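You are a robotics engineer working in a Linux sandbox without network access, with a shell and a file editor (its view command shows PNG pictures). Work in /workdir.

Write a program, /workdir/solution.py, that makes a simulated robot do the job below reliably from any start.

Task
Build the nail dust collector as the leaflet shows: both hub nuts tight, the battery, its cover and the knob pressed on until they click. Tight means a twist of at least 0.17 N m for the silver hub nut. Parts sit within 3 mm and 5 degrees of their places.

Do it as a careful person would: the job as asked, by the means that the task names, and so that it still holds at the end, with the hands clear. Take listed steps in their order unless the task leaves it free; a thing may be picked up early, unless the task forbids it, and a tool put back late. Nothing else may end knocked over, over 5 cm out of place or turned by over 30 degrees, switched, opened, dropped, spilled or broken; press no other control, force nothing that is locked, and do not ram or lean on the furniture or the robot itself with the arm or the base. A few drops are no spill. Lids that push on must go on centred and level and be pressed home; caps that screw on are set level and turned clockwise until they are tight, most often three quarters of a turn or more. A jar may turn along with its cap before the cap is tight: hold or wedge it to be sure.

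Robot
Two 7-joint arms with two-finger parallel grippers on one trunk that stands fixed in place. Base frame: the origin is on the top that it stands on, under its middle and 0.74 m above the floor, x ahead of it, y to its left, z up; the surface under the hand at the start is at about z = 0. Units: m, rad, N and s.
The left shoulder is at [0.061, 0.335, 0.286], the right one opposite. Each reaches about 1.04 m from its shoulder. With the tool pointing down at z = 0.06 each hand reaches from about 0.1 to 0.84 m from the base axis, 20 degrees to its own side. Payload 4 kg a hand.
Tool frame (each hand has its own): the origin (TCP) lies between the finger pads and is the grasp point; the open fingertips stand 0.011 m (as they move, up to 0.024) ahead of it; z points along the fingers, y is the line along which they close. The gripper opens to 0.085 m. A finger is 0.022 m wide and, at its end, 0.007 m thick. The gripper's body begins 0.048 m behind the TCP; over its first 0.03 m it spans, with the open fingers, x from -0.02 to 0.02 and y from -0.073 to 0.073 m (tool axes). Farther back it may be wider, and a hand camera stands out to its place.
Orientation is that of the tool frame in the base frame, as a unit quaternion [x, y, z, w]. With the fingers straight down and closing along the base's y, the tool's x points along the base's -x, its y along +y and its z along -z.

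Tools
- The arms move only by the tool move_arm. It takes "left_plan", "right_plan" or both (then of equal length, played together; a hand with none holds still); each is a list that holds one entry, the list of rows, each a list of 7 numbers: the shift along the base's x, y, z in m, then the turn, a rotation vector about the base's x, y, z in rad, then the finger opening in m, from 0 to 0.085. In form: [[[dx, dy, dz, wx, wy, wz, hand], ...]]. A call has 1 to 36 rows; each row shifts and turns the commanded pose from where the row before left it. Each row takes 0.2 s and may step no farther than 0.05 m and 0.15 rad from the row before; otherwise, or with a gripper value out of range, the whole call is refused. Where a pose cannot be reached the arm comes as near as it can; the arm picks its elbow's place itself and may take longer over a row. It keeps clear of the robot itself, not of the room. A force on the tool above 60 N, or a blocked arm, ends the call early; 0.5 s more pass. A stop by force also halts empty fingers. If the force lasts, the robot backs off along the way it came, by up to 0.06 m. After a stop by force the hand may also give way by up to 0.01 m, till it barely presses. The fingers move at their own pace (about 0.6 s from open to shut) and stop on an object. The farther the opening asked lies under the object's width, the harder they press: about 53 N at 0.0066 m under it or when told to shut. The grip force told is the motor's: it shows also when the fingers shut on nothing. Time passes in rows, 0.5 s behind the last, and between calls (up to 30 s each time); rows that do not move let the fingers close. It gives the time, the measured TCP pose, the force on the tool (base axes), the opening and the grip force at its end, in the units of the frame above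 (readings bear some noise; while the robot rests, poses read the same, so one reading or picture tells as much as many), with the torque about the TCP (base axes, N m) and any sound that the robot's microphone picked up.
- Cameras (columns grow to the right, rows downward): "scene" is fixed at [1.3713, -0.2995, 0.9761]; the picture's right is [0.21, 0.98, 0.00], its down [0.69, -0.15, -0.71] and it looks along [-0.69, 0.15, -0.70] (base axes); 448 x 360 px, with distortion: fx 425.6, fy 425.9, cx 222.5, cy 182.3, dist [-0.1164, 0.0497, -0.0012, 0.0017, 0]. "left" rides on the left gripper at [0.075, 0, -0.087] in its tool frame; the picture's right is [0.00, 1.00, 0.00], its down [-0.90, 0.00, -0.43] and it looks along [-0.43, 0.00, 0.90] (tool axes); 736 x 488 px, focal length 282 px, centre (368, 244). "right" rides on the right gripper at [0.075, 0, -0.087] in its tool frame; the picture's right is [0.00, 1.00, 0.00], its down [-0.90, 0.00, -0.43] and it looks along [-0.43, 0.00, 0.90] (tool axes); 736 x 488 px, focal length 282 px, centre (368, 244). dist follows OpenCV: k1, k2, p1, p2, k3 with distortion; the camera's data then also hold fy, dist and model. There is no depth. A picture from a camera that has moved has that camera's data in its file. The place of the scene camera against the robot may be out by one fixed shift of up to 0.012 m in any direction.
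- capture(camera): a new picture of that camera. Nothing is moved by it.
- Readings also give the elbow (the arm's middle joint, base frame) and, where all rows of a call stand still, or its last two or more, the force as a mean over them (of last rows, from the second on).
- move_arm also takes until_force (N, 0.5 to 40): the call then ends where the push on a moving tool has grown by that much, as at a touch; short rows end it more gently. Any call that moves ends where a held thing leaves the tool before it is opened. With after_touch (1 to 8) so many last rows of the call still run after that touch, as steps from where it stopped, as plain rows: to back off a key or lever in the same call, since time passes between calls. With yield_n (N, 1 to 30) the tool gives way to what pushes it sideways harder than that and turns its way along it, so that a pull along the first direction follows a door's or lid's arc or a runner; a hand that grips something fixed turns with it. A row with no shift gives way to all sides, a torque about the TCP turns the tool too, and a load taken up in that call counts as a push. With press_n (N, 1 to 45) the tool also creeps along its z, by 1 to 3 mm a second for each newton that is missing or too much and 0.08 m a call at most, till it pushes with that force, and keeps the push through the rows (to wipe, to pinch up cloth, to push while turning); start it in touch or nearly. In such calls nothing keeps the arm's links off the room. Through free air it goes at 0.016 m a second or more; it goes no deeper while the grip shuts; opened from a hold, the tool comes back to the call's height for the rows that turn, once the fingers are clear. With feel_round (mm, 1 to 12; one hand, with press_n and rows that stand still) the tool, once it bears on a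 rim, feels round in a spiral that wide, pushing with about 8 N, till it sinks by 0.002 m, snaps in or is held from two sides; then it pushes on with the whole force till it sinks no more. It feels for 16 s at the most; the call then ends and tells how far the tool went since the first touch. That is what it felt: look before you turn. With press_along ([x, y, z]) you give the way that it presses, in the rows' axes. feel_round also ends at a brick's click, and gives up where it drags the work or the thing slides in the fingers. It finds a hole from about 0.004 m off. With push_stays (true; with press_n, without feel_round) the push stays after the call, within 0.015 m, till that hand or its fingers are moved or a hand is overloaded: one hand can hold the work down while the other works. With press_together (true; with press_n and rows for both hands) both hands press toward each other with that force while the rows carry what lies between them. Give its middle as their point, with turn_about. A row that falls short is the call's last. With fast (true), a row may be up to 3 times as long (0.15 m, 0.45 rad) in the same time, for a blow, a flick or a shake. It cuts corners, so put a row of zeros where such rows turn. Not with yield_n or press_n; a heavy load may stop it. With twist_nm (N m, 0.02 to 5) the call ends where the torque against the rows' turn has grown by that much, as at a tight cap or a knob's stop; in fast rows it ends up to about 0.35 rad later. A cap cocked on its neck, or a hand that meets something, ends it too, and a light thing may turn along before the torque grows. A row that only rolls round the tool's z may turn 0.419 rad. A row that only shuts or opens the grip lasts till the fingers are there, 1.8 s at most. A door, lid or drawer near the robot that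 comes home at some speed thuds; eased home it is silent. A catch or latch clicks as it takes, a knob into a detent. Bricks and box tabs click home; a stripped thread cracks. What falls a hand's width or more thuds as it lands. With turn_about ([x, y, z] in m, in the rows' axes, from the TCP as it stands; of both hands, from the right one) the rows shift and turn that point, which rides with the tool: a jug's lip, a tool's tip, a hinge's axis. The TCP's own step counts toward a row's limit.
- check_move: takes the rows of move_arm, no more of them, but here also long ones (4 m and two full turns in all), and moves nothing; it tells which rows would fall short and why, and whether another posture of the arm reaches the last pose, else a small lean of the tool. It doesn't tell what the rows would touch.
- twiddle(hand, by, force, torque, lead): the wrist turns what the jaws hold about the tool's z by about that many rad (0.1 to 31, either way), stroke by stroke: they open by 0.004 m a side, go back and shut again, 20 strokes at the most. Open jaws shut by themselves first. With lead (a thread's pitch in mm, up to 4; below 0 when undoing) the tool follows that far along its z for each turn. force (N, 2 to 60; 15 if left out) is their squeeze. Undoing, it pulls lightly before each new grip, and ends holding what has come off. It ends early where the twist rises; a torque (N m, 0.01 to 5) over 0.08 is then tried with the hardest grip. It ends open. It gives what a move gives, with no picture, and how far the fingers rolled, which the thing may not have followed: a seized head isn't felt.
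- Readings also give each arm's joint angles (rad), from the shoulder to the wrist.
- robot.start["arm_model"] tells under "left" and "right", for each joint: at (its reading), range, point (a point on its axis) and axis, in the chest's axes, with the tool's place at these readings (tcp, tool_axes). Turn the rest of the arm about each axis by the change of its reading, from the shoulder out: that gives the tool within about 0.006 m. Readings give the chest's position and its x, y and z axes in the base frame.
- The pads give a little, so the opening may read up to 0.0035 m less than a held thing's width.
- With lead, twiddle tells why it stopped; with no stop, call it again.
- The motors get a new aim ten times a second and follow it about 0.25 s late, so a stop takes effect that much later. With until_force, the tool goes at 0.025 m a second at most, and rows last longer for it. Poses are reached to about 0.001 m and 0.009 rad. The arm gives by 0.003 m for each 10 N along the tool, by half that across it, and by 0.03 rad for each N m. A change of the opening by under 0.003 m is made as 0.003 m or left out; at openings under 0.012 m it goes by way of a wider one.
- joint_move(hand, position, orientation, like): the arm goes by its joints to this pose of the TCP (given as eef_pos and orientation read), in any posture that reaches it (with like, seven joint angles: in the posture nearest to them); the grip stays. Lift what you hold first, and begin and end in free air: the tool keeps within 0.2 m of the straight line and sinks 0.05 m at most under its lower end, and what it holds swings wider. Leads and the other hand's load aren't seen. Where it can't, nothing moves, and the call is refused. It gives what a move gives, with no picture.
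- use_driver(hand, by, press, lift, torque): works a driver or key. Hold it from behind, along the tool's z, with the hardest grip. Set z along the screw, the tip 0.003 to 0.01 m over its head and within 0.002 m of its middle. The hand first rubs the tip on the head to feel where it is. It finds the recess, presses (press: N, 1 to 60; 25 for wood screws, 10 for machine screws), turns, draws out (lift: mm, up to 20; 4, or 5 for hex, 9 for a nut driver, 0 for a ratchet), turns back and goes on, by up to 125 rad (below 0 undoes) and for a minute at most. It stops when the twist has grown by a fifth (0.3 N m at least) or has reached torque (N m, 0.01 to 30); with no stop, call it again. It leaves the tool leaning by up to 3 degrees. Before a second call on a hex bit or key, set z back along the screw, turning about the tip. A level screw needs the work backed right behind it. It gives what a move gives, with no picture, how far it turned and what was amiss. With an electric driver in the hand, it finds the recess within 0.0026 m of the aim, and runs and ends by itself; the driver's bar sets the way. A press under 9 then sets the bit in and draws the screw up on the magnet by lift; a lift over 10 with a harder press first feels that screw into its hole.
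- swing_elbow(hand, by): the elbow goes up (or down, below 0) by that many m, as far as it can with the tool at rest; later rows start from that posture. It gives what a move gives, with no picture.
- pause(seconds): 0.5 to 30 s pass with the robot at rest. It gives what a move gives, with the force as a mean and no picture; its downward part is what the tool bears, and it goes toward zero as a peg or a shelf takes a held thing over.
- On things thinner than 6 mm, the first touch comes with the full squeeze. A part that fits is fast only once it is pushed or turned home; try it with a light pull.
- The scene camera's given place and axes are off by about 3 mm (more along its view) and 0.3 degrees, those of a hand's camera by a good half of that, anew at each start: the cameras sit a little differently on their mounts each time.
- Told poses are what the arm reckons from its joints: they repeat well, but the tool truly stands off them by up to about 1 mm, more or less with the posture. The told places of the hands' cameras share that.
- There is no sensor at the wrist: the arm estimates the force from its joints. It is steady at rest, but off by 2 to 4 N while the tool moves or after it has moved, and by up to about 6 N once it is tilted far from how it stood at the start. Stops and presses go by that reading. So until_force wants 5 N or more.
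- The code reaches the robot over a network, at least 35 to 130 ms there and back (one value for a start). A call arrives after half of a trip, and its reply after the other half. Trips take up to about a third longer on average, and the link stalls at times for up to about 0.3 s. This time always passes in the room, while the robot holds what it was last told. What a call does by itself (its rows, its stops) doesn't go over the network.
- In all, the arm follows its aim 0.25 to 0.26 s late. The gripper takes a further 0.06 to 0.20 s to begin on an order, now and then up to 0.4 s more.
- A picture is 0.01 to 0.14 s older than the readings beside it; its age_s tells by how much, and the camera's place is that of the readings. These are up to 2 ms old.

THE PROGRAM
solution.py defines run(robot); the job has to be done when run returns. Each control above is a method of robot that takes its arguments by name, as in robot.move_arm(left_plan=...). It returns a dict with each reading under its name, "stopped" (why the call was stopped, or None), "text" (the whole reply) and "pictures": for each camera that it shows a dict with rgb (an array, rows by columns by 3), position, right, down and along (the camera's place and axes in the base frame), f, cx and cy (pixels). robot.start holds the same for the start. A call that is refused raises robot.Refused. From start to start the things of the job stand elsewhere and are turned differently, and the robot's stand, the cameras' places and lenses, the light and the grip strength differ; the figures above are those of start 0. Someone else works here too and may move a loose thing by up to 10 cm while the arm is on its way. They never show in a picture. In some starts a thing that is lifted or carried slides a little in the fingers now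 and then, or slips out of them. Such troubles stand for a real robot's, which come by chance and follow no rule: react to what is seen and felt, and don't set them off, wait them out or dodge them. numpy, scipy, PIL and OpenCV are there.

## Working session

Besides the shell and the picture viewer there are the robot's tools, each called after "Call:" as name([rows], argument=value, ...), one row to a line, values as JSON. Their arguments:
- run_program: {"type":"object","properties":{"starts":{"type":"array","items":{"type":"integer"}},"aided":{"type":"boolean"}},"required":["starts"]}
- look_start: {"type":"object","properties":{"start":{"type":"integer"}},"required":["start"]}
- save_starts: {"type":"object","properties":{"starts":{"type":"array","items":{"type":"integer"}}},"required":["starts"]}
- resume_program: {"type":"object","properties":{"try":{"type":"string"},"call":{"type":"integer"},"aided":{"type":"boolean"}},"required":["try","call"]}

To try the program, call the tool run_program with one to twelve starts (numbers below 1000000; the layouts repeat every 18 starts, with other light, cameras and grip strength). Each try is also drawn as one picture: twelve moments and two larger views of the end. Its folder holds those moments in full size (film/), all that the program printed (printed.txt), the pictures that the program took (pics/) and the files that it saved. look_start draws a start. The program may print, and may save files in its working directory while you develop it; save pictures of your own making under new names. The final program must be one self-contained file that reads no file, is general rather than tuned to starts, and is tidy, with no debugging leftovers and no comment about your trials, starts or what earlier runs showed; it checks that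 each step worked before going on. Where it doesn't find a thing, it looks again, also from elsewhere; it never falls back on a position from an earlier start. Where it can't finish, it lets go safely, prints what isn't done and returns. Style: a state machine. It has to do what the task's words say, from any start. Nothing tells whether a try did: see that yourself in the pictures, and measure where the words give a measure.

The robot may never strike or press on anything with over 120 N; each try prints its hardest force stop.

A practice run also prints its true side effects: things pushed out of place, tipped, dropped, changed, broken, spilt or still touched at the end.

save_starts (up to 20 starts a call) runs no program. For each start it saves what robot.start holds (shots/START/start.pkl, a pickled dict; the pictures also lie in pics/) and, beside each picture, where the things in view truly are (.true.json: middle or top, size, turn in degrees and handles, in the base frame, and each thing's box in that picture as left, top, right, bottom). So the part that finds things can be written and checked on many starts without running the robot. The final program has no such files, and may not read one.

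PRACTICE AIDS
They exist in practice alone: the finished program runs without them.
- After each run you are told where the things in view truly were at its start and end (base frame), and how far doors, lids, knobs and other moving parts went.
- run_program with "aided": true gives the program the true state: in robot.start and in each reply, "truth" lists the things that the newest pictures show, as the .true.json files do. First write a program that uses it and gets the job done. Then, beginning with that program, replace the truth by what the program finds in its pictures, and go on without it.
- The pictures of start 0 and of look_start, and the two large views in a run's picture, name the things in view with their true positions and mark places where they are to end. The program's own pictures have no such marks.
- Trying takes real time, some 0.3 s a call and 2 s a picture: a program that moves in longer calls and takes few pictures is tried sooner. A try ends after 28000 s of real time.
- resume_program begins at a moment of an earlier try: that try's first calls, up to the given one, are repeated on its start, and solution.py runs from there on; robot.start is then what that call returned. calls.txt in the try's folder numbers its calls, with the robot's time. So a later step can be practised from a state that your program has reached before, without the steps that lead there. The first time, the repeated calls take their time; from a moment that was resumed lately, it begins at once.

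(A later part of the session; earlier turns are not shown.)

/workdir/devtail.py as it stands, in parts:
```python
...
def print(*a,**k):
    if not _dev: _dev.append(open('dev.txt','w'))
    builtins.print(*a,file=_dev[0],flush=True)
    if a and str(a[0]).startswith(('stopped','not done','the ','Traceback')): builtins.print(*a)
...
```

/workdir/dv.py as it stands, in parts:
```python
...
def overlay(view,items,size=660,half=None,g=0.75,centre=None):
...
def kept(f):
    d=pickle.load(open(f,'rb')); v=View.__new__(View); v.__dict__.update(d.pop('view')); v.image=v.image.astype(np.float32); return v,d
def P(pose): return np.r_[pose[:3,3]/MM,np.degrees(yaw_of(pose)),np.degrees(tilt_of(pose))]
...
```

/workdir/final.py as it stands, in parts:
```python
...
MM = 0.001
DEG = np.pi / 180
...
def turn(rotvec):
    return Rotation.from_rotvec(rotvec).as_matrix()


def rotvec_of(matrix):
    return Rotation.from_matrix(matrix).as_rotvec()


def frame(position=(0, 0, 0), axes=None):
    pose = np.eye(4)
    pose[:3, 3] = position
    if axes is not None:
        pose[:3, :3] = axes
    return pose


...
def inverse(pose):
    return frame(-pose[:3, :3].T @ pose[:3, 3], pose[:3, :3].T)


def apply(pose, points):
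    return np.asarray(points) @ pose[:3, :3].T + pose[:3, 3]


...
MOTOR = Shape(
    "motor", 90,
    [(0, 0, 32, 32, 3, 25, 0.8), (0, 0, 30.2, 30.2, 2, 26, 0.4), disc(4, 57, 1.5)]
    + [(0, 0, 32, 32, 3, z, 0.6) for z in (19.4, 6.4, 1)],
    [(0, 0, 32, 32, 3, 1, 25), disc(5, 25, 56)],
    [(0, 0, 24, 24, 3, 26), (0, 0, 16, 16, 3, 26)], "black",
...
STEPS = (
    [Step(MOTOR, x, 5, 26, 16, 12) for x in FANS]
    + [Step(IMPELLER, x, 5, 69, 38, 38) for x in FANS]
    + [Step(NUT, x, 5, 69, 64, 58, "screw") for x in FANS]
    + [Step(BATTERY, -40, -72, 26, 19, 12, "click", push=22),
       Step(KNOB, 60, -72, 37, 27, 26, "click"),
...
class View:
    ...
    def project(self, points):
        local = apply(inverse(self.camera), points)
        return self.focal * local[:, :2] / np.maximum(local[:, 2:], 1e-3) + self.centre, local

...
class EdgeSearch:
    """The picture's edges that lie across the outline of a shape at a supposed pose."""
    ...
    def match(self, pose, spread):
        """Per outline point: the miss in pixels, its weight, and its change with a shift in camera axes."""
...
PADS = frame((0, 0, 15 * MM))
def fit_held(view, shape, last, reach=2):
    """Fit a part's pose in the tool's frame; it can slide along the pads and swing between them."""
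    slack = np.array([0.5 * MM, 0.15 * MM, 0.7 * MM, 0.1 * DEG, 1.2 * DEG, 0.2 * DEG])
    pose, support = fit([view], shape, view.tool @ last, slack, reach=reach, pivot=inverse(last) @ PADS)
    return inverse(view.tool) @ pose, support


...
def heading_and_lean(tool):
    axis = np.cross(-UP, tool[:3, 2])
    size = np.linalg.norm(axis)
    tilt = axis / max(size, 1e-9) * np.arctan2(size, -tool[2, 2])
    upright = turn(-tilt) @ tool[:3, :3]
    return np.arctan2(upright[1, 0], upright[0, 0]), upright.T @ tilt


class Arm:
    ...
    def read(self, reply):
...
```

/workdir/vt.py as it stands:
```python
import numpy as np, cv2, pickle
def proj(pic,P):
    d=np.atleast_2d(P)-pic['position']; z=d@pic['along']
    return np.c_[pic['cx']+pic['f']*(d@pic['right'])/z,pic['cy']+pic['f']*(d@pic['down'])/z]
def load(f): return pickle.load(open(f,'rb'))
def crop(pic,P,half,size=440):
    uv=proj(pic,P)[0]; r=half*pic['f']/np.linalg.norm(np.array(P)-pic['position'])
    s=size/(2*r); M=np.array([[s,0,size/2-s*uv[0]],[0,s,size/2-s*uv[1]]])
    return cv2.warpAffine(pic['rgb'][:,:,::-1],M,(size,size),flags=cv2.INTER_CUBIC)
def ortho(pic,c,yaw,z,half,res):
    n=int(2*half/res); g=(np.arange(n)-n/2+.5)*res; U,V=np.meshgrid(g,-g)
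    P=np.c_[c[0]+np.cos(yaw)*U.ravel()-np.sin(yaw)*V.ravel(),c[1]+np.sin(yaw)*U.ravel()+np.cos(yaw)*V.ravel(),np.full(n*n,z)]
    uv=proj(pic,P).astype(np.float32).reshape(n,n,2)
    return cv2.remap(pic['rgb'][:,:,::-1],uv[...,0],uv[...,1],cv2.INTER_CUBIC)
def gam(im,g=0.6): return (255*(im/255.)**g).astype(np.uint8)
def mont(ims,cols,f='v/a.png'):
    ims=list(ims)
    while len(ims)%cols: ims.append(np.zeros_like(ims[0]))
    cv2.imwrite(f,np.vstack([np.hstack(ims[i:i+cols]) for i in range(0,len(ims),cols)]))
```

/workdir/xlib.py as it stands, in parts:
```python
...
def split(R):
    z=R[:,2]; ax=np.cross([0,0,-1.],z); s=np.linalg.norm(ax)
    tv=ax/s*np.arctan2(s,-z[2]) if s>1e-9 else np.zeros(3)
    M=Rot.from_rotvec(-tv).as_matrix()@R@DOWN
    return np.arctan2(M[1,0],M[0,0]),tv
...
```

Call:
run_program(starts=[52,53,54,55,56,57,58,59,60,61,62,63])

```text
start 52: the program ran to its end; ended at 1104 s after 519 calls; force stops 0; side effects: none; picture: runs/019_start52/film.png
truly, at the start (base frame, m): dust collector base middle [0.497, -0.115, 0.029], turned 136.0 degrees; fan motor middle [0.485, 0.141, 0.037], turned 142.0 degrees; fan impeller middle [0.427, 0.058, 0.018], turned 136.0 degrees; pleated dust filter middle [0.344, -0.029, 0.021], turned 136.0 degrees; fan motor middle [0.427, 0.196, 0.037], turned 127.0 degrees; fan impeller middle [0.33, 0.171, 0.018], turned -52.0 degrees; pleated dust filter middle [0.266, 0.045, 0.021], turned 136.0 degrees; fan shroud middle [0.625, -0.306, 0.046], turned 136.0 degrees; steel grille middle [0.772, -0.148, 0.018], turned 136.0 degrees; wrist rest middle [0.7, -0.224, 0.048], turned 136.0 degrees; silver hub nut middle [0.642, -0.064, 0.014], turned 136.0 degrees; silver hub nut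 middle [0.598, -0.023, 0.014], turned 136.0 degrees; orange battery pack middle [0.669, -0.014, 0.02], turned 136.0 degrees; battery cover middle [0.586, 0.065, 0.015], turned 136.0 degrees; speed knob middle [0.517, 0.049, 0.016], turned 65.0 degrees; dust collector leaflet middle [0.34, -0.328, 0.133], turned 136.0 degrees
truly, at the end (base frame, m): dust collector base middle [0.497, -0.115, 0.029], turned 136.0 degrees; fan motor middle [0.526, -0.149, 0.049], turned 137.0 degrees; fan impeller middle [0.526, -0.149, 0.056], turned 137.0 degrees; pleated dust filter middle [0.526, -0.148, 0.095], turned 136.0 degrees; fan motor middle [0.461, -0.088, 0.049], turned 138.0 degrees; fan impeller middle [0.461, -0.088, 0.056], turned -52.0 degrees; pleated dust filter middle [0.462, -0.087, 0.095], turned 137.0 degrees; fan shroud middle [0.494, -0.118, 0.072], turned 136.0 degrees; steel grille middle [0.494, -0.118, 0.113], turned 137.0 degrees; wrist rest middle [0.444, -0.17, 0.074], turned 136.0 degrees; silver hub nut middle [0.526, -0.149, 0.072], turned 121.0 degrees; orange battery pack middle [0.576, -0.09, 0.032], turned 137.0 degrees; battery cover middle [0.576, -0.09, 0.041], turned 137.0 degrees; speed knob middle [0.503, -0.021, 0.042], turned 65.0 degrees; dust collector leaflet middle [0.34, -0.328, 0.133], turned 136.0 degrees; dust collector board middle [0.54, -0.07, 0.004], turned 136.0 degrees
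the dust collector is built
done 14 real 1757

start 53: the program ran to its end; ended at 1177 s after 559 calls; force stops 0; side effects: none; picture: runs/019_start53/film.png
truly, at the start (base frame, m): dust collector base middle [0.57, 0.118, 0.029], turned 180.0 degrees; fan motor middle [0.385, 0.295, 0.037], turned -174.0 degrees; fan impeller middle [0.4, 0.195, 0.018], turned 180.0 degrees; pleated dust filter middle [0.4, 0.075, 0.021], turned 180.0 degrees; fan motor middle [0.305, 0.295, 0.037], turned 171.0 degrees; fan impeller middle [0.242, 0.176, 0.018], turned -84.0 degrees; pleated dust filter middle [0.292, 0.075, 0.021], turned 180.0 degrees; fan shroud middle [0.794, 0.068, 0.046], turned 180.0 degrees; steel grille middle [0.792, 0.284, 0.018], turned 180.0 degrees; wrist rest middle [0.792, 0.179, 0.048], turned 180.0 degrees; silver hub nut middle [0.64, 0.255, 0.014], turned 180.0 degrees; silver hub nut middle [0.58, 0.255, 0.014], turned 180.0 degrees; orange battery pack middle [0.625, 0.31, 0.02], turned 180.0 degrees; battery cover middle [0.51, 0.31, 0.015], turned 180.0 degrees; speed knob middle [0.505, 0.253, 0.016], turned 180.0 degrees; dust collector leaflet middle [0.525, -0.155, 0.133], turned 171.0 degrees
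truly, at the end (base frame, m): dust collector base middle [0.57, 0.118, 0.029], turned 180.0 degrees; pleated dust filter middle [0.615, 0.112, 0.095], turned 180.0 degrees; pleated dust filter middle [0.527, 0.112, 0.095], turned -180.0 degrees; fan shroud middle [0.571, 0.113, 0.072], turned 180.0 degrees; steel grille middle [0.571, 0.112, 0.113], turned -180.0 degrees; wrist rest middle [0.57, 0.041, 0.074], turned 180.0 degrees; battery cover middle [0.611, 0.19, 0.041], turned 180.0 degrees; speed knob middle [0.511, 0.19, 0.042], turned -180.0 degrees; dust collector leaflet middle [0.525, -0.155, 0.133], turned 171.0 degrees; dust collector board middle [0.57, 0.18, 0.004], turned 180.0 degrees
the dust collector is built
done 14 real 1843

start 54: the program ran to its end; ended at 1377 s after 667 calls; force stops 0; side effects: none; picture: runs/019_start54/film.png
truly, at the start (base frame, m): dust collector base middle [0.495, -0.11, 0.029], turned 137.0 degrees; fan motor middle [0.483, 0.145, 0.037], turned 143.0 degrees; fan impeller middle [0.425, 0.062, 0.018], turned 137.0 degrees; pleated dust filter middle [0.342, -0.025, 0.021], turned 137.0 degrees; fan motor middle [0.424, 0.2, 0.037], turned 128.0 degrees; fan impeller middle [0.348, 0.134, 0.018], turned 157.0 degrees; pleated dust filter middle [0.264, 0.049, 0.021], turned 137.0 degrees; fan shroud middle [0.624, -0.301, 0.046], turned 137.0 degrees; steel grille middle [0.771, -0.142, 0.018], turned 137.0 degrees; wrist rest middle [0.699, -0.218, 0.048], turned 137.0 degrees; silver hub nut middle [0.64, -0.059, 0.014], turned 137.0 degrees; silver hub nut middle [0.57, -0.002, 0.014], turned 119.0 degrees; orange battery pack middle [0.667, -0.009, 0.02], turned 137.0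 degrees; battery cover middle [0.584, 0.07, 0.015], turned 137.0 degrees; speed knob middle [0.52, 0.06, 0.016], turned -57.0 degrees; dust collector leaflet middle [0.226, -0.218, 0.133], turned 132.0 degrees
truly, at the end (base frame, m): dust collector base middle [0.496, -0.11, 0.029], turned 137.0 degrees; fan motor middle [0.525, -0.144, 0.049], turned 136.0 degrees; fan impeller middle [0.525, -0.144, 0.056], turned 131.0 degrees; pleated dust filter middle [0.525, -0.143, 0.095], turned 137.0 degrees; fan motor middle [0.46, -0.083, 0.049], turned 138.0 degrees; fan impeller middle [0.46, -0.083, 0.056], turned 155.0 degrees; pleated dust filter middle [0.461, -0.082, 0.095], turned 137.0 degrees; fan shroud middle [0.493, -0.113, 0.072], turned 137.0 degrees; steel grille middle [0.493, -0.113, 0.113], turned 136.0 degrees; wrist rest middle [0.444, -0.165, 0.074], turned 137.0 degrees; silver hub nut middle [0.525, -0.144, 0.072], turned 108.0 degrees; orange battery pack middle [0.574, -0.085, 0.032], turned 137.0 degrees; battery cover middle [0.574, -0.085, 0.041], turned 137.0 degrees; speed knob middle [0.502, -0.017, 0.042], turned -57.0 degrees; dust collector leaflet middle [0.226, -0.218, 0.133], turned 132.0 degrees; dust collector board middle [0.538, -0.065, 0.004], turned 137.0 degrees
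the battery cover slipped out
the dust collector is built
done 14 real 2022

start 55: the program ran to its end; ended at 525 s after 289 calls; force stops 0; side effects: none; picture: runs/019_start55/film.png
truly, at the start (base frame, m): dust collector base middle [0.512, -0.12, 0.029], turned 2.0 degrees; fan motor middle [0.703, -0.291, 0.037], turned 8.0 degrees; fan impeller middle [0.684, -0.192, 0.018], turned 2.0 degrees; pleated dust filter middle [0.68, -0.072, 0.021], turned 2.0 degrees; fan motor middle [0.82, -0.272, 0.037], turned 62.0 degrees; fan impeller middle [0.808, -0.191, 0.018], turned 152.0 degrees; pleated dust filter middle [0.788, -0.068, 0.021], turned 2.0 degrees; fan shroud middle [0.286, -0.078, 0.046], turned 2.0 degrees; steel grille middle [0.295, -0.293, 0.018], turned 2.0 degrees; wrist rest middle [0.292, -0.188, 0.048], turned 2.0 degrees; silver hub nut middle [0.446, -0.259, 0.014], turned 2.0 degrees; silver hub nut middle [0.506, -0.258, 0.014], turned 2.0 degrees; orange battery pack middle [0.463, -0.314, 0.02], turned 2.0 degrees; battery cover middle [0.578, -0.31, 0.015], turned 2.0 degrees; speed knob middle [0.581, -0.253, 0.016], turned 2.0 degrees; dust collector leaflet middle [0.552, 0.155, 0.133], turned 2.0 degrees
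truly, at the end (base frame, m): dust collector base middle [0.512, -0.12, 0.029], turned 2.0 degrees; fan motor middle [0.468, -0.117, 0.049], turned 2.0 degrees; fan impeller middle [0.684, -0.192, 0.018], turned 2.0 degrees; pleated dust filter middle [0.681, -0.072, 0.021], turned 2.0 degrees; fan motor middle [0.551, -0.115, 0.055], turned 92.0 degrees; fan impeller middle [0.808, -0.191, 0.018], turned 152.0 degrees; pleated dust filter middle [0.788, -0.068, 0.021], turned 2.0 degrees; fan shroud middle [0.287, -0.078, 0.046], turned 2.0 degrees; steel grille middle [0.296, -0.293, 0.018], turned 2.0 degrees; wrist rest middle [0.292, -0.189, 0.048], turned 2.0 degrees; silver hub nut middle [0.446, -0.259, 0.014], turned 2.0 degrees; silver hub nut middle [0.506, -0.258, 0.014], turned 2.0 degrees; orange battery pack middle [0.463, -0.314, 0.02], turned 2.0 degrees; battery cover middle [0.578, -0.31, 0.015], turned 2.0 degrees; speed knob middle [0.581, -0.253, 0.016], turned 2.0 degrees; dust collector board middle [0.514, -0.182, 0.004], turned 2.0 degrees
stopped: the motor is nowhere to be seen
not done: motor, impeller, impeller, hub nut, hub nut, battery, knob, battery cover, shroud, filter, filter, grille, wrist rest
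done 1 real 582

start 56: the program ran to its end; ended at 1146 s after 509 calls; force stops 0; side effects: none; picture: runs/019_start56/film.png
truly, at the start (base frame, m): dust collector base middle [0.57, 0.118, 0.029], turned 180.0 degrees; fan motor middle [0.385, 0.295, 0.037], turned -174.0 degrees; fan impeller middle [0.4, 0.195, 0.018], turned 180.0 degrees; pleated dust filter middle [0.4, 0.075, 0.021], turned 180.0 degrees; fan motor middle [0.323, 0.29, 0.037], turned -134.0 degrees; fan impeller middle [0.295, 0.195, 0.018], turned -160.0 degrees; pleated dust filter middle [0.292, 0.075, 0.021], turned 180.0 degrees; fan shroud middle [0.794, 0.068, 0.046], turned 180.0 degrees; steel grille middle [0.792, 0.284, 0.018], turned 180.0 degrees; wrist rest middle [0.792, 0.179, 0.048], turned 180.0 degrees; silver hub nut middle [0.656, 0.244, 0.014], turned 161.0 degrees; silver hub nut middle [0.58, 0.255, 0.014], turned 180.0 degrees; orange battery pack middle [0.625, 0.31, 0.02], turned 180.0 degrees; battery cover middle [0.51, 0.31, 0.015], turned 180.0 degrees; speed knob middle [0.505, 0.253, 0.016], turned 180.0 degrees; dust collector leaflet middle [0.603, -0.165, 0.133], turned 177.0 degrees
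truly, at the end (base frame, m): dust collector base middle [0.571, 0.118, 0.029], turned 180.0 degrees; pleated dust filter middle [0.616, 0.112, 0.095], turned 180.0 degrees; pleated dust filter middle [0.527, 0.112, 0.095], turned 180.0 degrees; fan shroud middle [0.571, 0.112, 0.072], turned 180.0 degrees; steel grille middle [0.572, 0.112, 0.113], turned -180.0 degrees; wrist rest middle [0.57, 0.042, 0.074], turned 180.0 degrees; battery cover middle [0.611, 0.19, 0.041], turned -180.0 degrees; speed knob middle [0.511, 0.19, 0.042], turned -180.0 degrees; dust collector leaflet middle [0.603, -0.165, 0.133], turned 177.0 degrees; dust collector board middle [0.57, 0.18, 0.004], turned 180.0 degrees
the dust collector is built
done 14 real 1845

start 57: the program ran to its end; ended at 1059 s after 481 calls; force stops 0; side effects: none; picture: runs/019_start57/film.png
truly, at the start (base frame, m): dust collector base middle [0.57, 0.118, 0.029], turned 180.0 degrees; fan motor middle [0.385, 0.295, 0.037], turned -174.0 degrees; fan impeller middle [0.4, 0.195, 0.018], turned 180.0 degrees; pleated dust filter middle [0.4, 0.075, 0.021], turned 180.0 degrees; fan motor middle [0.319, 0.28, 0.037], turned 154.0 degrees; fan impeller middle [0.295, 0.195, 0.018], turned -160.0 degrees; pleated dust filter middle [0.292, 0.075, 0.021], turned 180.0 degrees; fan shroud middle [0.794, 0.068, 0.046], turned 180.0 degrees; steel grille middle [0.792, 0.284, 0.018], turned 180.0 degrees; wrist rest middle [0.792, 0.179, 0.048], turned 180.0 degrees; silver hub nut middle [0.669, 0.251, 0.014], turned 75.0 degrees; silver hub nut middle [0.58, 0.255, 0.014], turned 180.0 degrees; orange battery pack middle [0.625, 0.31, 0.02], turned 180.0 degrees;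 battery cover middle [0.51, 0.31, 0.015], turned 180.0 degrees; speed knob middle [0.472, 0.257, 0.016], turned -174.0 degrees; dust collector leaflet middle [0.501, -0.146, 0.133], turned -175.0 degrees
truly, at the end (base frame, m): dust collector base middle [0.57, 0.118, 0.029], turned 180.0 degrees; pleated dust filter middle [0.616, 0.112, 0.095], turned -180.0 degrees; pleated dust filter middle [0.526, 0.112, 0.095], turned -180.0 degrees; fan shroud middle [0.57, 0.113, 0.072], turned -180.0 degrees; steel grille middle [0.571, 0.112, 0.113], turned -180.0 degrees; wrist rest middle [0.57, 0.042, 0.074], turned 180.0 degrees; battery cover middle [0.61, 0.19, 0.041], turned -180.0 degrees; speed knob middle [0.51, 0.19, 0.042], turned -178.0 degrees; dust collector leaflet middle [0.501, -0.146, 0.133], turned -175.0 degrees; dust collector board middle [0.57, 0.18, 0.004], turned 180.0 degrees
the dust collector is built
done 14 real 1714

start 58: the program ran to its end; ended at 1099 s after 523 calls; force stops 0; side effects: none; picture: runs/019_start58/film.png
truly, at the start (base frame, m): dust collector base middle [0.487, -0.107, 0.029], turned 135.0 degrees; fan motor middle [0.481, 0.149, 0.037], turned 141.0 degrees; fan impeller middle [0.421, 0.067, 0.018], turned 135.0 degrees; pleated dust filter middle [0.336, -0.018, 0.021], turned 135.0 degrees; fan motor middle [0.389, 0.245, 0.037], turned 163.0 degrees; fan impeller middle [0.33, 0.176, 0.018], turned 130.0 degrees; pleated dust filter middle [0.259, 0.059, 0.021], turned 135.0 degrees; fan shroud middle [0.61, -0.301, 0.046], turned 135.0 degrees; steel grille middle [0.761, -0.147, 0.018], turned 135.0 degrees; wrist rest middle [0.687, -0.221, 0.048], turned 135.0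 degrees; silver hub nut middle [0.633, -0.06, 0.014], turned 135.0 degrees; silver hub nut middle [0.59, -0.018, 0.014], turned 135.0 degrees; orange battery pack middle [0.661, -0.01, 0.02], turned 135.0 degrees; battery cover middle [0.58, 0.071, 0.015], turned 135.0 degrees; speed knob middle [0.536, 0.034, 0.016], turned 135.0 degrees; dust collector leaflet middle [0.282, -0.253, 0.133], turned 128.0 degrees
truly, at the end (base frame, m): dust collector base middle [0.487, -0.107, 0.029], turned 135.0 degrees; fan motor middle [0.515, -0.142, 0.049], turned 136.0 degrees; fan impeller middle [0.514, -0.142, 0.056], turned 140.0 degrees; pleated dust filter middle [0.516, -0.142, 0.095], turned 135.0 degrees; fan motor middle [0.452, -0.079, 0.049], turned 137.0 degrees; fan impeller middle [0.452, -0.079, 0.056], turned 131.0 degrees; pleated dust filter middle [0.452, -0.079, 0.095], turned 135.0 degrees; fan shroud middle [0.484, -0.111, 0.072], turned 135.0 degrees; steel grille middle [0.484, -0.111, 0.113], turned 135.0 degrees; wrist rest middle [0.433, -0.16, 0.074], turned 135.0 degrees; silver hub nut middle [0.515, -0.142, 0.072], turned 119.0 degrees; orange battery pack middle [0.566, -0.084, 0.032], turned 135.0 degrees; battery cover middle [0.566, -0.084, 0.041], turned 135.0 degrees; speed knob middle [0.495, -0.014, 0.042], turned 134.0 degrees; dust collector leaflet middle [0.282, -0.253, 0.133], turned 128.0 degrees; dust collector board middle [0.53, -0.063, 0.004], turned 135.0 degrees
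the dust collector is built
done 14 real 1783

start 59: the program ran to its end; ended at 1114 s after 533 calls; force stops 0; side effects: none; picture: runs/019_start59/film.png
truly, at the start (base frame, m): dust collector base middle [0.487, -0.116, 0.029], turned 134.0 degrees; fan motor middle [0.486, 0.14, 0.037], turned 140.0 degrees; fan impeller middle [0.424, 0.06, 0.018], turned 134.0 degrees; pleated dust filter middle [0.338, -0.024, 0.021], turned 134.0 degrees; fan motor middle [0.43, 0.197, 0.037], turned 125.0 degrees; fan impeller middle [0.323, 0.16, 0.018], turned 36.0 degrees; pleated dust filter middle [0.263, 0.054, 0.021], turned 134.0 degrees; fan shroud middle [0.607, -0.312, 0.046], turned 134.0 degrees; steel grille middle [0.761, -0.16, 0.018], turned 134.0 degrees; wrist rest middle [0.686, -0.233, 0.048], turned 134.0 degrees; silver hub nut middle [0.635, -0.071, 0.014], turned 134.0 degrees; silver hub nut middle [0.593, -0.028, 0.014], turned 134.0 degrees; orange battery pack middle [0.664, -0.022, 0.02], turned 134.0 degrees; battery cover middle [0.584, 0.061, 0.015], turned 134.0 degrees; speed knob middle [0.539, 0.025, 0.016], turned 134.0 degrees; dust collector leaflet middle [0.373, -0.345, 0.133], turned 138.0 degrees
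truly, at the end (base frame, m): dust collector base middle [0.488, -0.116, 0.029], turned 134.0 degrees; fan motor middle [0.515, -0.151, 0.049], turned 135.0 degrees; fan impeller middle [0.515, -0.151, 0.056], turned 135.0 degrees; pleated dust filter middle [0.517, -0.151, 0.095], turned 134.0 degrees; fan motor middle [0.453, -0.087, 0.049], turned 136.0 degrees; fan impeller middle [0.453, -0.088, 0.056], turned 36.0 degrees; pleated dust filter middle [0.454, -0.087, 0.095], turned 134.0 degrees; fan shroud middle [0.485, -0.119, 0.072], turned 134.0 degrees; steel grille middle [0.484, -0.119, 0.113], turned 134.0 degrees; wrist rest middle [0.433, -0.169, 0.074], turned 134.0 degrees; silver hub nut middle [0.515, -0.151, 0.072], turned 119.0 degrees; orange battery pack middle [0.567, -0.094, 0.032], turned 134.0 degrees; battery cover middle [0.567, -0.094, 0.041], turned 134.0 degrees; speed knob middle [0.498, -0.023, 0.042], turned 134.0 degrees; dust collector leaflet middle [0.373, -0.345, 0.133], turned 138.0 degrees; dust collector board middle [0.532, -0.073, 0.004], turned 134.0 degrees
the dust collector is built
done 14 real 1766

start 60: the program ran to its end; ended at 1032 s after 527 calls; force stops 0; side effects: none; picture: runs/019_start60/film.png
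truly, at the start (base frame, m): dust collector base middle [0.567, 0.112, 0.029], turned -180.0 degrees; fan motor middle [0.381, 0.289, 0.037], turned -174.0 degrees; fan impeller middle [0.397, 0.189, 0.018], turned -180.0 degrees; pleated dust filter middle [0.397, 0.069, 0.021], turned -180.0 degrees; fan motor middle [0.228, 0.291, 0.033], turned -63.0 degrees; fan impeller middle [0.263, 0.171, 0.018], turned 106.0 degrees; pleated dust filter middle [0.289, 0.069, 0.021], turned -180.0 degrees; fan shroud middle [0.791, 0.063, 0.046], turned -180.0 degrees; steel grille middle [0.788, 0.279, 0.018], turned -180.0 degrees; wrist rest middle [0.789, 0.174, 0.048], turned -180.0 degrees; silver hub nut middle [0.637, 0.25, 0.014], turned -180.0 degrees; silver hub nut middle [0.593, 0.255, 0.014], turned -15.0 degrees; orange battery pack middle [0.621, 0.305, 0.02], turned -180.0 degrees; battery cover middle [0.506, 0.304, 0.015], turned -180.0 degrees; speed knob middle [0.483, 0.241, 0.016], turned 134.0 degrees; dust collector leaflet middle [0.629, -0.156, 0.133], turned -169.0 degrees
truly, at the end (base frame, m): dust collector base middle [0.567, 0.112, 0.029], turned -180.0 degrees; fan impeller middle [0.612, 0.107, 0.056], turned 179.0 degrees; pleated dust filter middle [0.397, 0.069, 0.021], turned -180.0 degrees; fan motor middle [0.522, 0.107, 0.049], turned 1.0 degrees; fan impeller middle [0.522, 0.107, 0.056], turned 106.0 degrees; pleated dust filter middle [0.289, 0.069, 0.021], turned -180.0 degrees; fan shroud middle [0.791, 0.063, 0.046], turned -180.0 degrees; steel grille middle [0.788, 0.279, 0.018], turned -180.0 degrees; wrist rest middle [0.789, 0.174, 0.048], turned -180.0 degrees; silver hub nut middle [0.612, 0.107, 0.072],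 turned 172.0 degrees; silver hub nut middle [0.602, 0.182, 0.032], turned 3.0 degrees; orange battery pack middle [0.621, 0.305, 0.02], turned -180.0 degrees; battery cover middle [0.506, 0.304, 0.015], turned -180.0 degrees; speed knob middle [0.483, 0.241, 0.016], turned 134.0 degrees; dust collector board middle [0.567, 0.174, 0.004], turned -180.0 degrees
the hub nut slipped out
stopped: the hub nut is nowhere to be seen
not done: hub nut, battery, knob, battery cover, shroud, filter, filter, grille, wrist rest
done 5 real 1243

start 61: the simulator could not run this start; take another

start 62: the program ran to its end; ended at 1130 s after 515 calls; force stops 0; side effects: none; picture: runs/019_start62/film.png
truly, at the start (base frame, m): dust collector base middle [0.501, -0.109, 0.029], turned 135.0 degrees; fan motor middle [0.497, 0.147, 0.037], turned 141.0 degrees; fan impeller middle [0.436, 0.066, 0.018], turned 135.0 degrees; pleated dust filter middle [0.351, -0.018, 0.021], turned 135.0 degrees; fan motor middle [0.413, 0.211, 0.037], turned 145.0 degrees; fan impeller middle [0.363, 0.141, 0.018], turned 155.0 degrees; pleated dust filter middle [0.275, 0.059, 0.021], turned 135.0 degrees; fan shroud middle [0.623, -0.303, 0.046], turned 135.0 degrees; steel grille middle [0.775, -0.15, 0.018], turned 135.0 degrees; wrist rest middle [0.7, -0.224, 0.048], turned 135.0 degrees; silver hub nut middle [0.648, -0.062, 0.014], turned 135.0 degrees; silver hub nut middle [0.591, -0.006, 0.014], turned 78.0 degrees; orange battery pack middle [0.676, -0.013, 0.02], turned 135.0 degrees; battery cover middle [0.596, 0.069, 0.015], turned 135.0 degrees; speed knob middle [0.552, 0.033, 0.016], turned 135.0 degrees; dust collector leaflet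 middle [0.234, -0.229, 0.133], turned 133.0 degrees
truly, at the end (base frame, m): dust collector base middle [0.501, -0.108, 0.029], turned 135.0 degrees; fan motor middle [0.529, -0.144, 0.049], turned 136.0 degrees; fan impeller middle [0.529, -0.144, 0.056], turned 136.0 degrees; pleated dust filter middle [0.53, -0.144, 0.095], turned 135.0 degrees; fan motor middle [0.467, -0.08, 0.049], turned 136.0 degrees; fan impeller middle [0.467, -0.08, 0.056], turned 155.0 degrees; pleated dust filter middle [0.466, -0.081, 0.095], turned 135.0 degrees; fan shroud middle [0.498, -0.112, 0.072], turned 135.0 degrees; steel grille middle [0.499, -0.112, 0.113], turned 134.0 degrees; wrist rest middle [0.447, -0.162, 0.074], turned 135.0 degrees; silver hub nut middle [0.467, -0.08, 0.072], turned 121.0 degrees; silver hub nut middle [0.529, -0.144, 0.072], turned 62.0 degrees; orange battery pack middle [0.581, -0.086, 0.032], turned 135.0 degrees; battery cover middle [0.581, -0.086, 0.041], turned 135.0 degrees; speed knob middle [0.511, -0.015, 0.042], turned 135.0 degrees; dust collector leaflet middle [0.234, -0.229, 0.133], turned 133.0 degrees
the dust collector is built
done 14 real 1826

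start 63: the simulator could not run this start; take another
```

```bash
cd /workdir; awk '/^== 1 approach/{f=1} f' runs/019_start55/dev.txt | cut -c1-190 | head -120
```

```text
== 1 approach call 62 t 120.8 real 178
    lower 0.3 [ 0.7 -0.3  2.1] [0.46 0.15]
    look 66
    fit motor 0.84 [-0.4   0.3   0.   -0.24  0.  ]
    rate motor 0.84
    detect motor 0.008 0.2 s [(0.75, 820, -273, 62), (0.44, 826, -262, 65)]
== 1 pick call 66 t 126.4 real 182
    lower -0.7 [0.8 0.2 1.7] [-0.9   0.49]
    look 72
    fit motor 0.73 [-0.1   0.24  0.    0.72  0.  ]
    fit motor 0.76 [ 0.   -0.27  0.66 -0.03  0.11]
== 1 carry call 72 t 134.5 real 193
== 1 align call 74 t 141.5 real 205
    look 76
    held 0.83 slid [ 0.16 -0.04  0.86] [  0.   -11.38   0.06]
    fit base 0.85 [-0.02 -0.07  0.   -0.18  0.  ]
    lower -0.4 [-0.5 -0.8  0.3] [-0.81 -0.29]
== 1 align call 78 t 145.8 real 212
    look 80
    held 0.84 slid [-0.16 -0.13 -0.04] [-0.02 -0.69  0.  ]
    fit base 0.94 [ 0.13 -0.01 -0.    0.06  0.  ]
== 1 insert call 80 t 146.9 real 214
    lower 5.0 [-0.3 -0.5  1.7] [0.1 0.3]
== 1 align call 87 t 157.3 real 230
    look 89
    held 0.84 slid [-0.1  -0.11  0.2 ] [-0.02 -0.15  0.  ]
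    fit base 0.95 [-0.09 -0.09 -0.   -0.04  0.  ]
== 1 insert call 89 t 158.3 real 234
    lower 5.0 [ 0.3 -1.5  1.2] [-0.1  0.4]
      ! 93 the right tool went since the first touch: [-0.0043, -0.0017, -0.0039]
    lower 0.4 [-5.1  0.8 13.4] [-3.6 -0.8]
== 1 inspect call 96 t 185.5 real 297
    look 100
    fit base 0.87 [-0.1  -0.18  0.    0.09  0.  ]
    fit motor 0.46 [ 0.27  0.04 -0.   -0.2   0.  ]
    rate motor 0.45
    look 103
    fit base 0.85 [ 0.28 -0.13 -0.   -0.07  0.  ]
    fit motor 0.51 [ 0.54 -0.29 -0.   -0.12  0.  ]
    rate motor 0.21
    look 106
    fit base 0.87 [-0.12  0.21 -0.    0.01  0.  ]
    fit motor 0.5 [-0.18  0.26 -0.   -0.03  0.  ]
    rate motor 0.2
== 1 survey call 106 t 199.3 real 307
    look 109
    look 112
    detect motor 0.008 1.0 s [(0.45, 726, 97, 83), (0.42, 710, 94, 89), (0.32, 747, -156, 60)]
    detect motor 0.034 1.3 s [(0.62, 556, -116, 2), (0.45, 714, 72, 91), (0.34, 554, -113, -2), (0.3, 683, -84, 2)]
    detect motor 0.0 1.1 s [(0.44, 728, 103, 89), (0.33, 692, 94, -7), (0.33, 753, -160, 61)]
    look 115
    look 118
    look 121
    pin motor 3 0.76 [ 556.04 -115.66   34.      1.62    0.  ] [ 557.2  -114.77   28.06    1.95   10.46]
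    lower -0.4 [ 1.3 -0.3  1.3] [-0.05 -0.45]
    look 125
    look 128
    lower -0.4 [ 0.5 -0.2  1.6] [-0.65  0.34]
    look 132
    pin motor 3 0.18 [ 753.4  -159.65    0.     60.55    0.  ] [ 757.61 -160.56   34.     63.89    0.  ]
    look 135
    look 138
    look 141
    pin motor 3 0.4 [682.84 -84.04  34.     1.66   0.  ] [681.25 -81.65  -0.     3.74   0.  ]
    look 144
    look 147
    look 150
    look 153
    look 156
    look 159
    detect motor 0.008 3.5 s [(0.37, 911, -371, 47), (0.34, 516, -472, 1), (0.34, 703, -447, -2), (0.33, 766, -377, 0)]
    detect motor 0.034 4.9 s [(0.56, 560, -118, 5), (0.54, 560, -116, 1), (0.5, 553, -119, 8), (0.45, 707, -75, 2)]
    detect motor 0.0 3.1 s [(0.32, 821, -314, 0), (0.32, 708, -455, 89), (0.28, 717, -456, 85), (0.27, 727, -457, 83)]
    look 162
    look 165
    look 168
    pin motor 3 0.75 [ 560.21 -118.22   34.      4.89    0.  ] [ 556.79 -114.9    27.23    2.03    9.  ]
    look 171
    look 174
    look 177
    pin motor 3 0.25 [766.07 -73.57  34.     2.34   0.  ] [766.91 -72.48   8.     0.66   0.  ]
    look 180
    look 183
    look 186
    pin motor 3 0.36 [702.78 -63.14  34.     1.39   0.  ] [702.78 -65.81  19.57   1.79   7.13]
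    lower 0.1 [ 1.8 -0.1  0.6] [-0.72 -0.64]
    look 190
    lower -1.1 [ 1.5 -0.8  0.8] [-0.35  0.12]
    look 195
    lower 0.6 [ 1.4 -0.6  1.2] [ 0.07 -0.76]
    look 200
    pin motor 3 0.06 [ 911.12 -371.15    8.     46.79    0.  ] [ 911.86 -372.3     8.     46.08    0.  ]
    look 204
    look 207
    look 210
    pin motor 3 0.27 [671.78 -76.92  34.     3.53   0.  ] [668.15 -75.5    8.    -0.2    0.  ]
    look 213
    look 216
    look 219
    look 222
    look 225
    look 228
    look 231
    look 234
    look 237
    look 240
    detect motor 0.008 4.9 s [(0.49, 338, -96, 3), (0.38, 1068, -365, 4), (0.36, 834, -540, -2), (0.36, 90, -340, -10)]
    detect motor 0.034 8.3 s [(0.59, 553, -116, 3), (0.57, 552, -113, 1), (0.44, 678, -85, -3), (0.4, 94, -314, -10)]
    detect motor 0.0 6.6 s [(0.4, 1076, -372, 5), (0.35, 19, -45, 31), (0.35, 837, -547, -4), (0.35, 868, -551, 81)]
    look 243
    look 246
    look 249
    pin motor 3 0.73 [ 553.2  -115.95   34.      2.73    0.  ] [ 556.19 -114.54   26.79    1.79    7.69]
    look 252
    look 255
    look 258
    pin motor 3 0.2 [337.97 -96.17   8.     2.74   0.  ] [339.23 -96.93  34.     1.2    0.  ]
    look 261
    look 264
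    look 267
```

```bash
cd /workdir && cat > t18.py <<'E'
exec(open('dv.py').read())
ims=[]
K={n:kept(f'runs/019_start55/v{n:04d}.pkl') for n in (72,76,80,89)}
h0=K[76][1]['held']@inverse(K[76][1]['bias']); h1=K[80][1]['held']@inverse(K[80][1]['bias'])
print(P(h0),P(h1),P(K[76][1]['bias']))
for n,(v,d) in K.items():
    print(n,np.degrees(heading_and_lean(v.tool)[1]),v.opening,[round(fit_held(v,MOTOR,h)[1],2) for h in (h0,h1)])
    c=v.project(apply(v.tool@h0,[[0,0,.03]]))[0][0]
    ims.append(overlay(v,[],330,half=85,centre=c))
for h in (h0,h1):
  for n,(v,d) in K.items():
    c=v.project(apply(v.tool@h0,[[0,0,.03]]))[0][0]
    ims.append(overlay(v,[(MOTOR,v.tool@h)],330,half=85,centre=c))
mont(ims,4)
E
python t18.py
```

```text
[ -4.27   0.22  37.93 -89.2  164.1 ] [ -8.54   0.17  37.5  -89.3  152.73] [-0.    0.27 -0.66  0.03  0.11]
72 [-0.05 16.    0.  ] 0.032 [np.float64(0.77), np.float64(0.81)]
76 [ 0.15 15.87 -0.  ] 0.032 [np.float64(0.77), np.float64(0.84)]
80 [-0.25 27.43 -0.  ] 0.032 [np.float64(0.79), np.float64(0.84)]
89 [ 0.2  27.91 -0.  ] 0.032 [np.float64(0.79), np.float64(0.83)]
```

View /workdir/v/a.png

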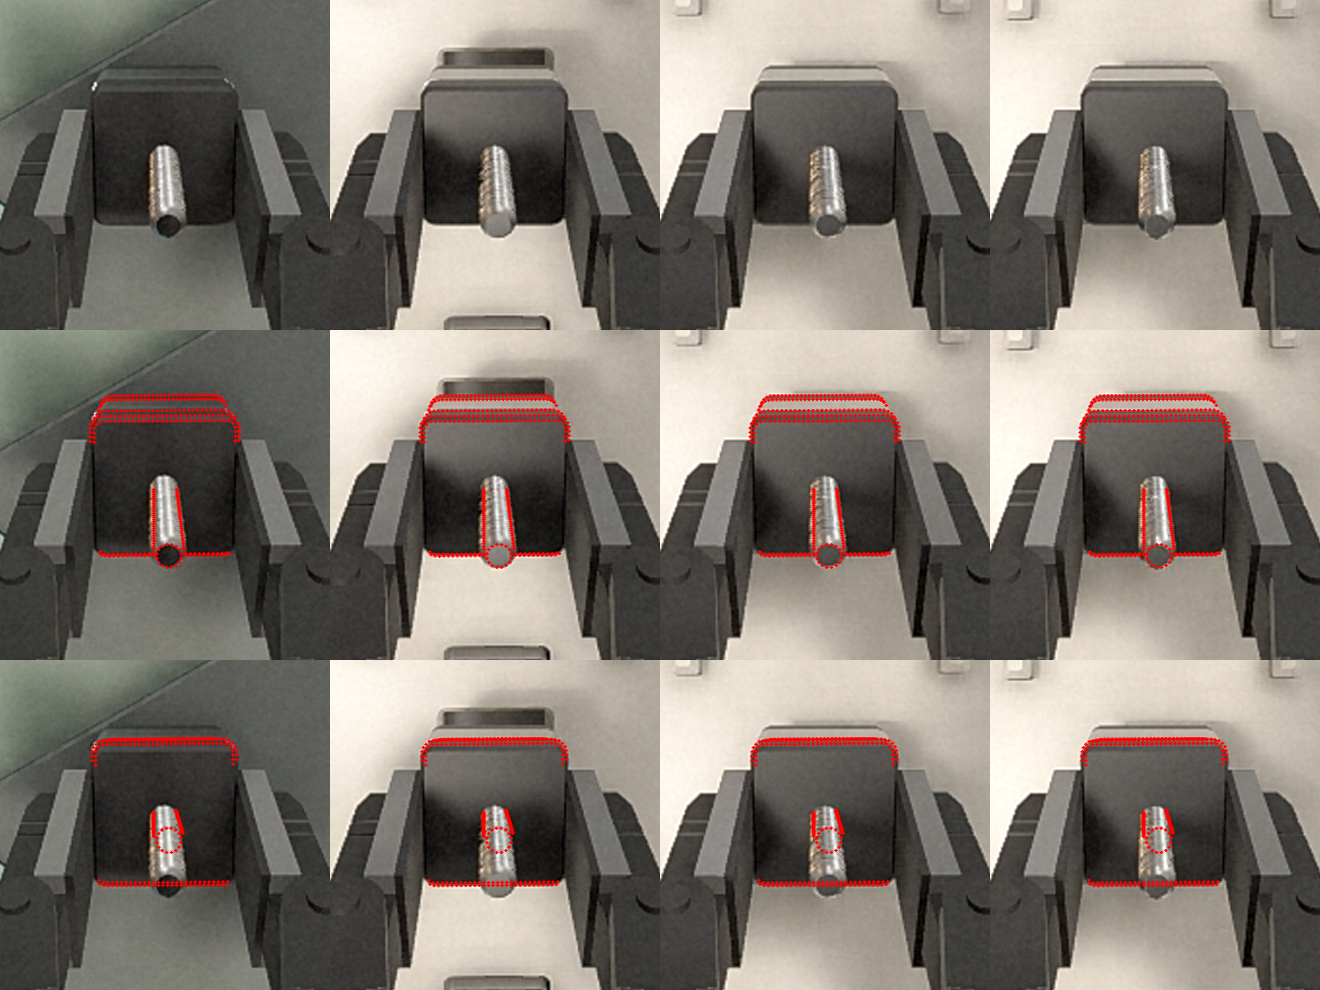

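```bash
cd /workdir && cat > t19.py <<'E'
import glob,re,sys,numpy as np
for f in sorted(glob.glob('runs/01[3-9]_start*/dev.txt')):
    st=None;n=None;done=None
    for l in open(f):
        if l.startswith('=='): done=int(l.split()[1]); st=l.split()[2]
        m=re.match(r'\s+look (\d+)',l)
        if m: n=int(m[1])
        m=re.match(r'\s+held ([\d.]+) slid \[(.*?)\] \[(.*?)\]',l)
        if m:
            a=np.array(m[2].split(),float); b=np.array(m[3].split(),float)
            if np.abs(a).max()>1.2 or np.abs(b).max()>1.8 or float(m[1])<.55: print(f[5:-8],done,n,m[1],a.round(1),round(b[1],1))
E
python t19.py; ls runs | tail -75 | tr '\n' ' '; du -sh runs
```

```text
013_start1 11 419 0.92 [-1.6 -0.   5.8] 0.0
013_start1 12 442 0.89 [ 3.7 -0.6 -2.4] -0.2
013_start1 12 451 0.82 [-3.  -0.6 -0.5] -0.7
014_start11 6 251 0.95 [ 0.2 -0.   2.5] -0.6
014_start11 10 396 0.9 [ 0.1 -0.   3. ] -0.4
014_start15 9 388 0.83 [-0.  -0.   5.9] 0.1
014_start15 13 486 0.63 [-0.1  0.1  5.2] -0.3
015_start19 0 83 0.44 [1.6 0.  4.6] 7.1
015_start6 0 60 0.74 [ 0.3 -0.   2.4] -0.4
015_start7 6 283 0.88 [-0.1 -0.   3.1] -0.7
015_start7 10 437 0.85 [-0.  -0.   6.8] 0.8
015_start7 13 502 0.75 [-0.   0.1  6.5] -0.4
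015_start9 9 463 0.9 [-0.2 -0.1  7.1] -0.2
016_start25 2 229 0.78 [-0.6  0.   0.2] 4.1
016_start25 2 491 0.73 [-0.1 -0.  -0.3] -1.9
016_start25 2 506 0.64 [ 0.  0. -0.] -2.2
016_start25 2 620 0.77 [ 0.  -0.1 -0. ] -2.6
016_start28 0 51 0.83 [ 0.3 -0.1  3.6] -0.6
018_start46 1 171 0.73 [-0.7 -0.1  3.7] 0.3
018_start48 8 370 0.85 [-0.1 -0.   4.1] -0.2
019_start54 11 597 0.83 [0.1 0.1 2.3] -0.4
019_start55 1 76 0.83 [ 0.2 -0.   0.9] -11.4
019_start60 0 60 0.84 [ 0.  -0.   3.9] 0.2
002_start1 003_start1 004_start1 005_start1 006_start1 007_start9 008_start0 009_start0 010_start0 011_start0 012_start1 012_start2 012_start4 013_start1 013_start2 013_start4 014_start10 014_start11 014_start12 014_start13 014_start14 014_start15 014_start3 014_start5 014_start6 014_start7 014_start8 014_start9 015_start10 015_start13 015_start16 015_start17 015_start18 015_start19 015_start20 015_start21 015_start24 015_start6 015_start7 015_start9 016_start25 016_start26 016_start28 016_start29 016_start30 016_start31 016_start32 016_start33 016_start35 016_start37 016_start38 016_start39 017_start38 018_start40 018_start41 018_start42 018_start43 018_start44 018_start45 018_start46 018_start47 018_start48 018_start49 018_start50 018_start51 019_start52 019_start53 019_start54 019_start55 019_start56 019_start57 019_start58 019_start59 019_start60 019_start62 9.4G	runs
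```

```bash
cd /workdir && cat > t20.py <<'E'
# all hypotheses for held parts: support, visible weight, displacement
exec(open('dv.py').read())
import sys
out=[]
for run in sys.argv[2:]:
    prev=None
    for f in sorted(glob.glob(run+'/v*.pkl')):
        d=pickle.load(open(f,'rb'))
        if d['state']=='align' and prev=='pick':
            v,d=kept(f); sh=STEPS[d['done']].shape; last=d['held']@inverse(d['bias'])
            W=lambda h:(lambda s:s.weights.sum())(EdgeSearch(v,sh,v.tool@h,(),1))
            H=[fit_held(v,sh,last)]
            slips=[PADS@frame((x*MM,0,z*MM),turn((0,sw*DEG,0)))@inverse(PADS)@last for x in(-2.5,0,2.5) for z in(0,2.5,5,7.5,10) for sw in(-8,-4,0,4,8)]
            T=sorted((fit_held(v,sh,s,3.9) for s in slips),key=lambda e:-e[1])
            H+=[fit_held(v,sh,h) for h,_ in T[:25]]
            rows=[]
            for h,s in H:
                e=h@inverse(last); rows.append(np.r_[s,W(h)/W(last),(apply(e,PADS[:3,3])-PADS[:3,3])/MM,np.degrees(rotvec_of(e[:3,:3]))[1]])
            out.append((f,sh.name,np.array(rows)))
        prev=d['state']
pickle.dump(out,open(sys.argv[1],'wb'))
E
export OMP_NUM_THREADS=1 OPENBLAS_NUM_THREADS=1
(timeout 560 python t20.py v/h1.pkl runs/019_start5* runs/015_start7 &
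timeout 560 python t20.py v/h2.pkl runs/019_start6* runs/018_start4[5678] runs/014_start11 runs/014_start15 runs/015_start9 ; wait); ls -la v/h?.pkl
```

```text
-rw-r--r-- 1 agent agent 150232 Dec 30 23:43 v/h1.pkl
-rw-r--r-- 1 agent agent 152865 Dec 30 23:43 v/h2.pkl
```

```bash
cd /workdir && cat > t21.py <<'E'
import pickle,numpy as np,collections
np.set_printoptions(precision=2,suppress=True,linewidth=170)
D=pickle.load(open('v/h1.pkl','rb'))+pickle.load(open('v/h2.pkl','rb'))
crit={'frac':lambda R:R[:,0],'ev':lambda R:.4+(R[:,0]-.4)*R[:,1],'evmin':lambda R:.4+(R[:,0]-.4)*np.minimum(R[:,1],1),'evsw':lambda R:.4+(R[:,0]-.4)*np.minimum(R[:,1],1)-.005*np.abs(R[:,5])}
G=collections.defaultdict(list)
for f,n,R in D:
    pure=np.where((np.abs(R[:,5])<1.5)&(np.abs(R[:,2])<1))[0]; t=pure[R[pure,0].argmax()]
    if R[t,0]<R[0,0]+.04: t=0
    false=(np.abs(R[:,5]-R[t,5])>2)|(np.abs(R[:,2]-R[t,2])>1)|(np.abs(R[:,4]-R[t,4])>2)
    if t: print(f[5:],n,R[0],R[t])
    if false.any(): G[n].append([c(R)[t]-c(R)[false].max() for c in crit.values()])
print(list(crit))
for n,l in G.items(): l=np.sort(l,0); print(f'{n:14s}',len(l),'min',l[0],'2nd',l[1],'med',np.median(l,0))
E
python t21.py
```

```text
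015_start7/v0283.pkl battery [ 0.78  1.   -0.08 -0.    2.53  3.42] [ 0.88  1.   -0.08 -0.01  3.06 -0.71]
015_start7/v0437.pkl filter [ 0.46  0.99  0.92 -0.09 -2.81  0.82] [ 0.84  1.06 -0.04 -0.04  6.85  0.77]
015_start7/v0502.pkl wrist rest [ 0.65  1.06 -0.06  0.05  4.22 -1.14] [ 0.77  1.1   0.01  0.08  6.38 -0.64]
019_start60/v0060.pkl motor [ 0.54  0.99  0.12  0.   -0.49 -2.83] [ 0.84  0.99  0.01 -0.04  3.91  0.19]
018_start46/v0171.pkl motor [ 0.6   1.03  0.17 -0.07  1.7   4.02] [ 0.73  0.99 -0.61 -0.19  3.62  0.28]
018_start48/v0370.pkl battery cover [ 0.3   1.   -0.45  0.03  0.43  0.06] [ 0.85  1.   -0.01 -0.    4.03 -0.15]
014_start11/v0251.pkl battery [0.82 1.   0.01 0.03 2.26 3.1 ] [ 0.95  1.    0.18 -0.04  2.63 -0.61]
014_start15/v0388.pkl shroud [ 0.57  1.   -0.5   0.    0.9   1.45] [ 0.84  1.03 -0.01 -0.01  5.91  0.06]
014_start15/v0486.pkl wrist rest [ 0.6   1.03 -0.21 -0.04  1.95  0.29] [ 0.8   1.07 -0.06  0.07  5.18 -0.28]
015_start9/v0463.pkl shroud [ 0.53  0.99 -0.31 -0.04 -0.39  1.36] [ 0.9   1.04 -0.15 -0.06  7.1  -0.25]
['frac', 'ev', 'evmin', 'evsw']
motor          36 min [-0.06 -0.02 -0.02  0.03] 2nd [0.05 0.07 0.07 0.08] med [0.14 0.14 0.15 0.17]
impeller       34 min [ 0.01 -0.02  0.01  0.03] 2nd [0.02 0.02 0.02 0.03] med [0.1  0.1  0.1  0.11]
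hub nut        33 min [-0.01 -0.01 -0.01 -0.  ] 2nd [-0.01 -0.   -0.   -0.  ] med [0.01 0.02 0.02 0.02]
battery        16 min [-0.03 -0.03 -0.03 -0.01] 2nd [0.01 0.01 0.01 0.03] med [0.09 0.09 0.09 0.1 ]
knob           16 min [0.01 0.01 0.01 0.01] 2nd [0.03 0.02 0.03 0.03] med [0.09 0.09 0.09 0.09]
battery cover  16 min [0.03 0.03 0.03 0.04] 2nd [0.07 0.07 0.07 0.08] med [0.23 0.22 0.23 0.25]
shroud         16 min [0.01 0.01 0.01 0.01] 2nd [0.02 0.02 0.02 0.02] med [0.09 0.09 0.09 0.09]
filter         31 min [0.05 0.03 0.04 0.04] 2nd [0.05 0.04 0.05 0.05] med [0.12 0.12 0.13 0.13]
grille         16 min [0.05 0.04 0.05 0.05] 2nd [0.07 0.07 0.07 0.07] med [0.14 0.14 0.14 0.14]
wrist rest     14 min [-0.   -0.01 -0.   -0.  ] 2nd [0.01 0.01 0.01 0.02] med [0.08 0.09 0.09 0.09]
```

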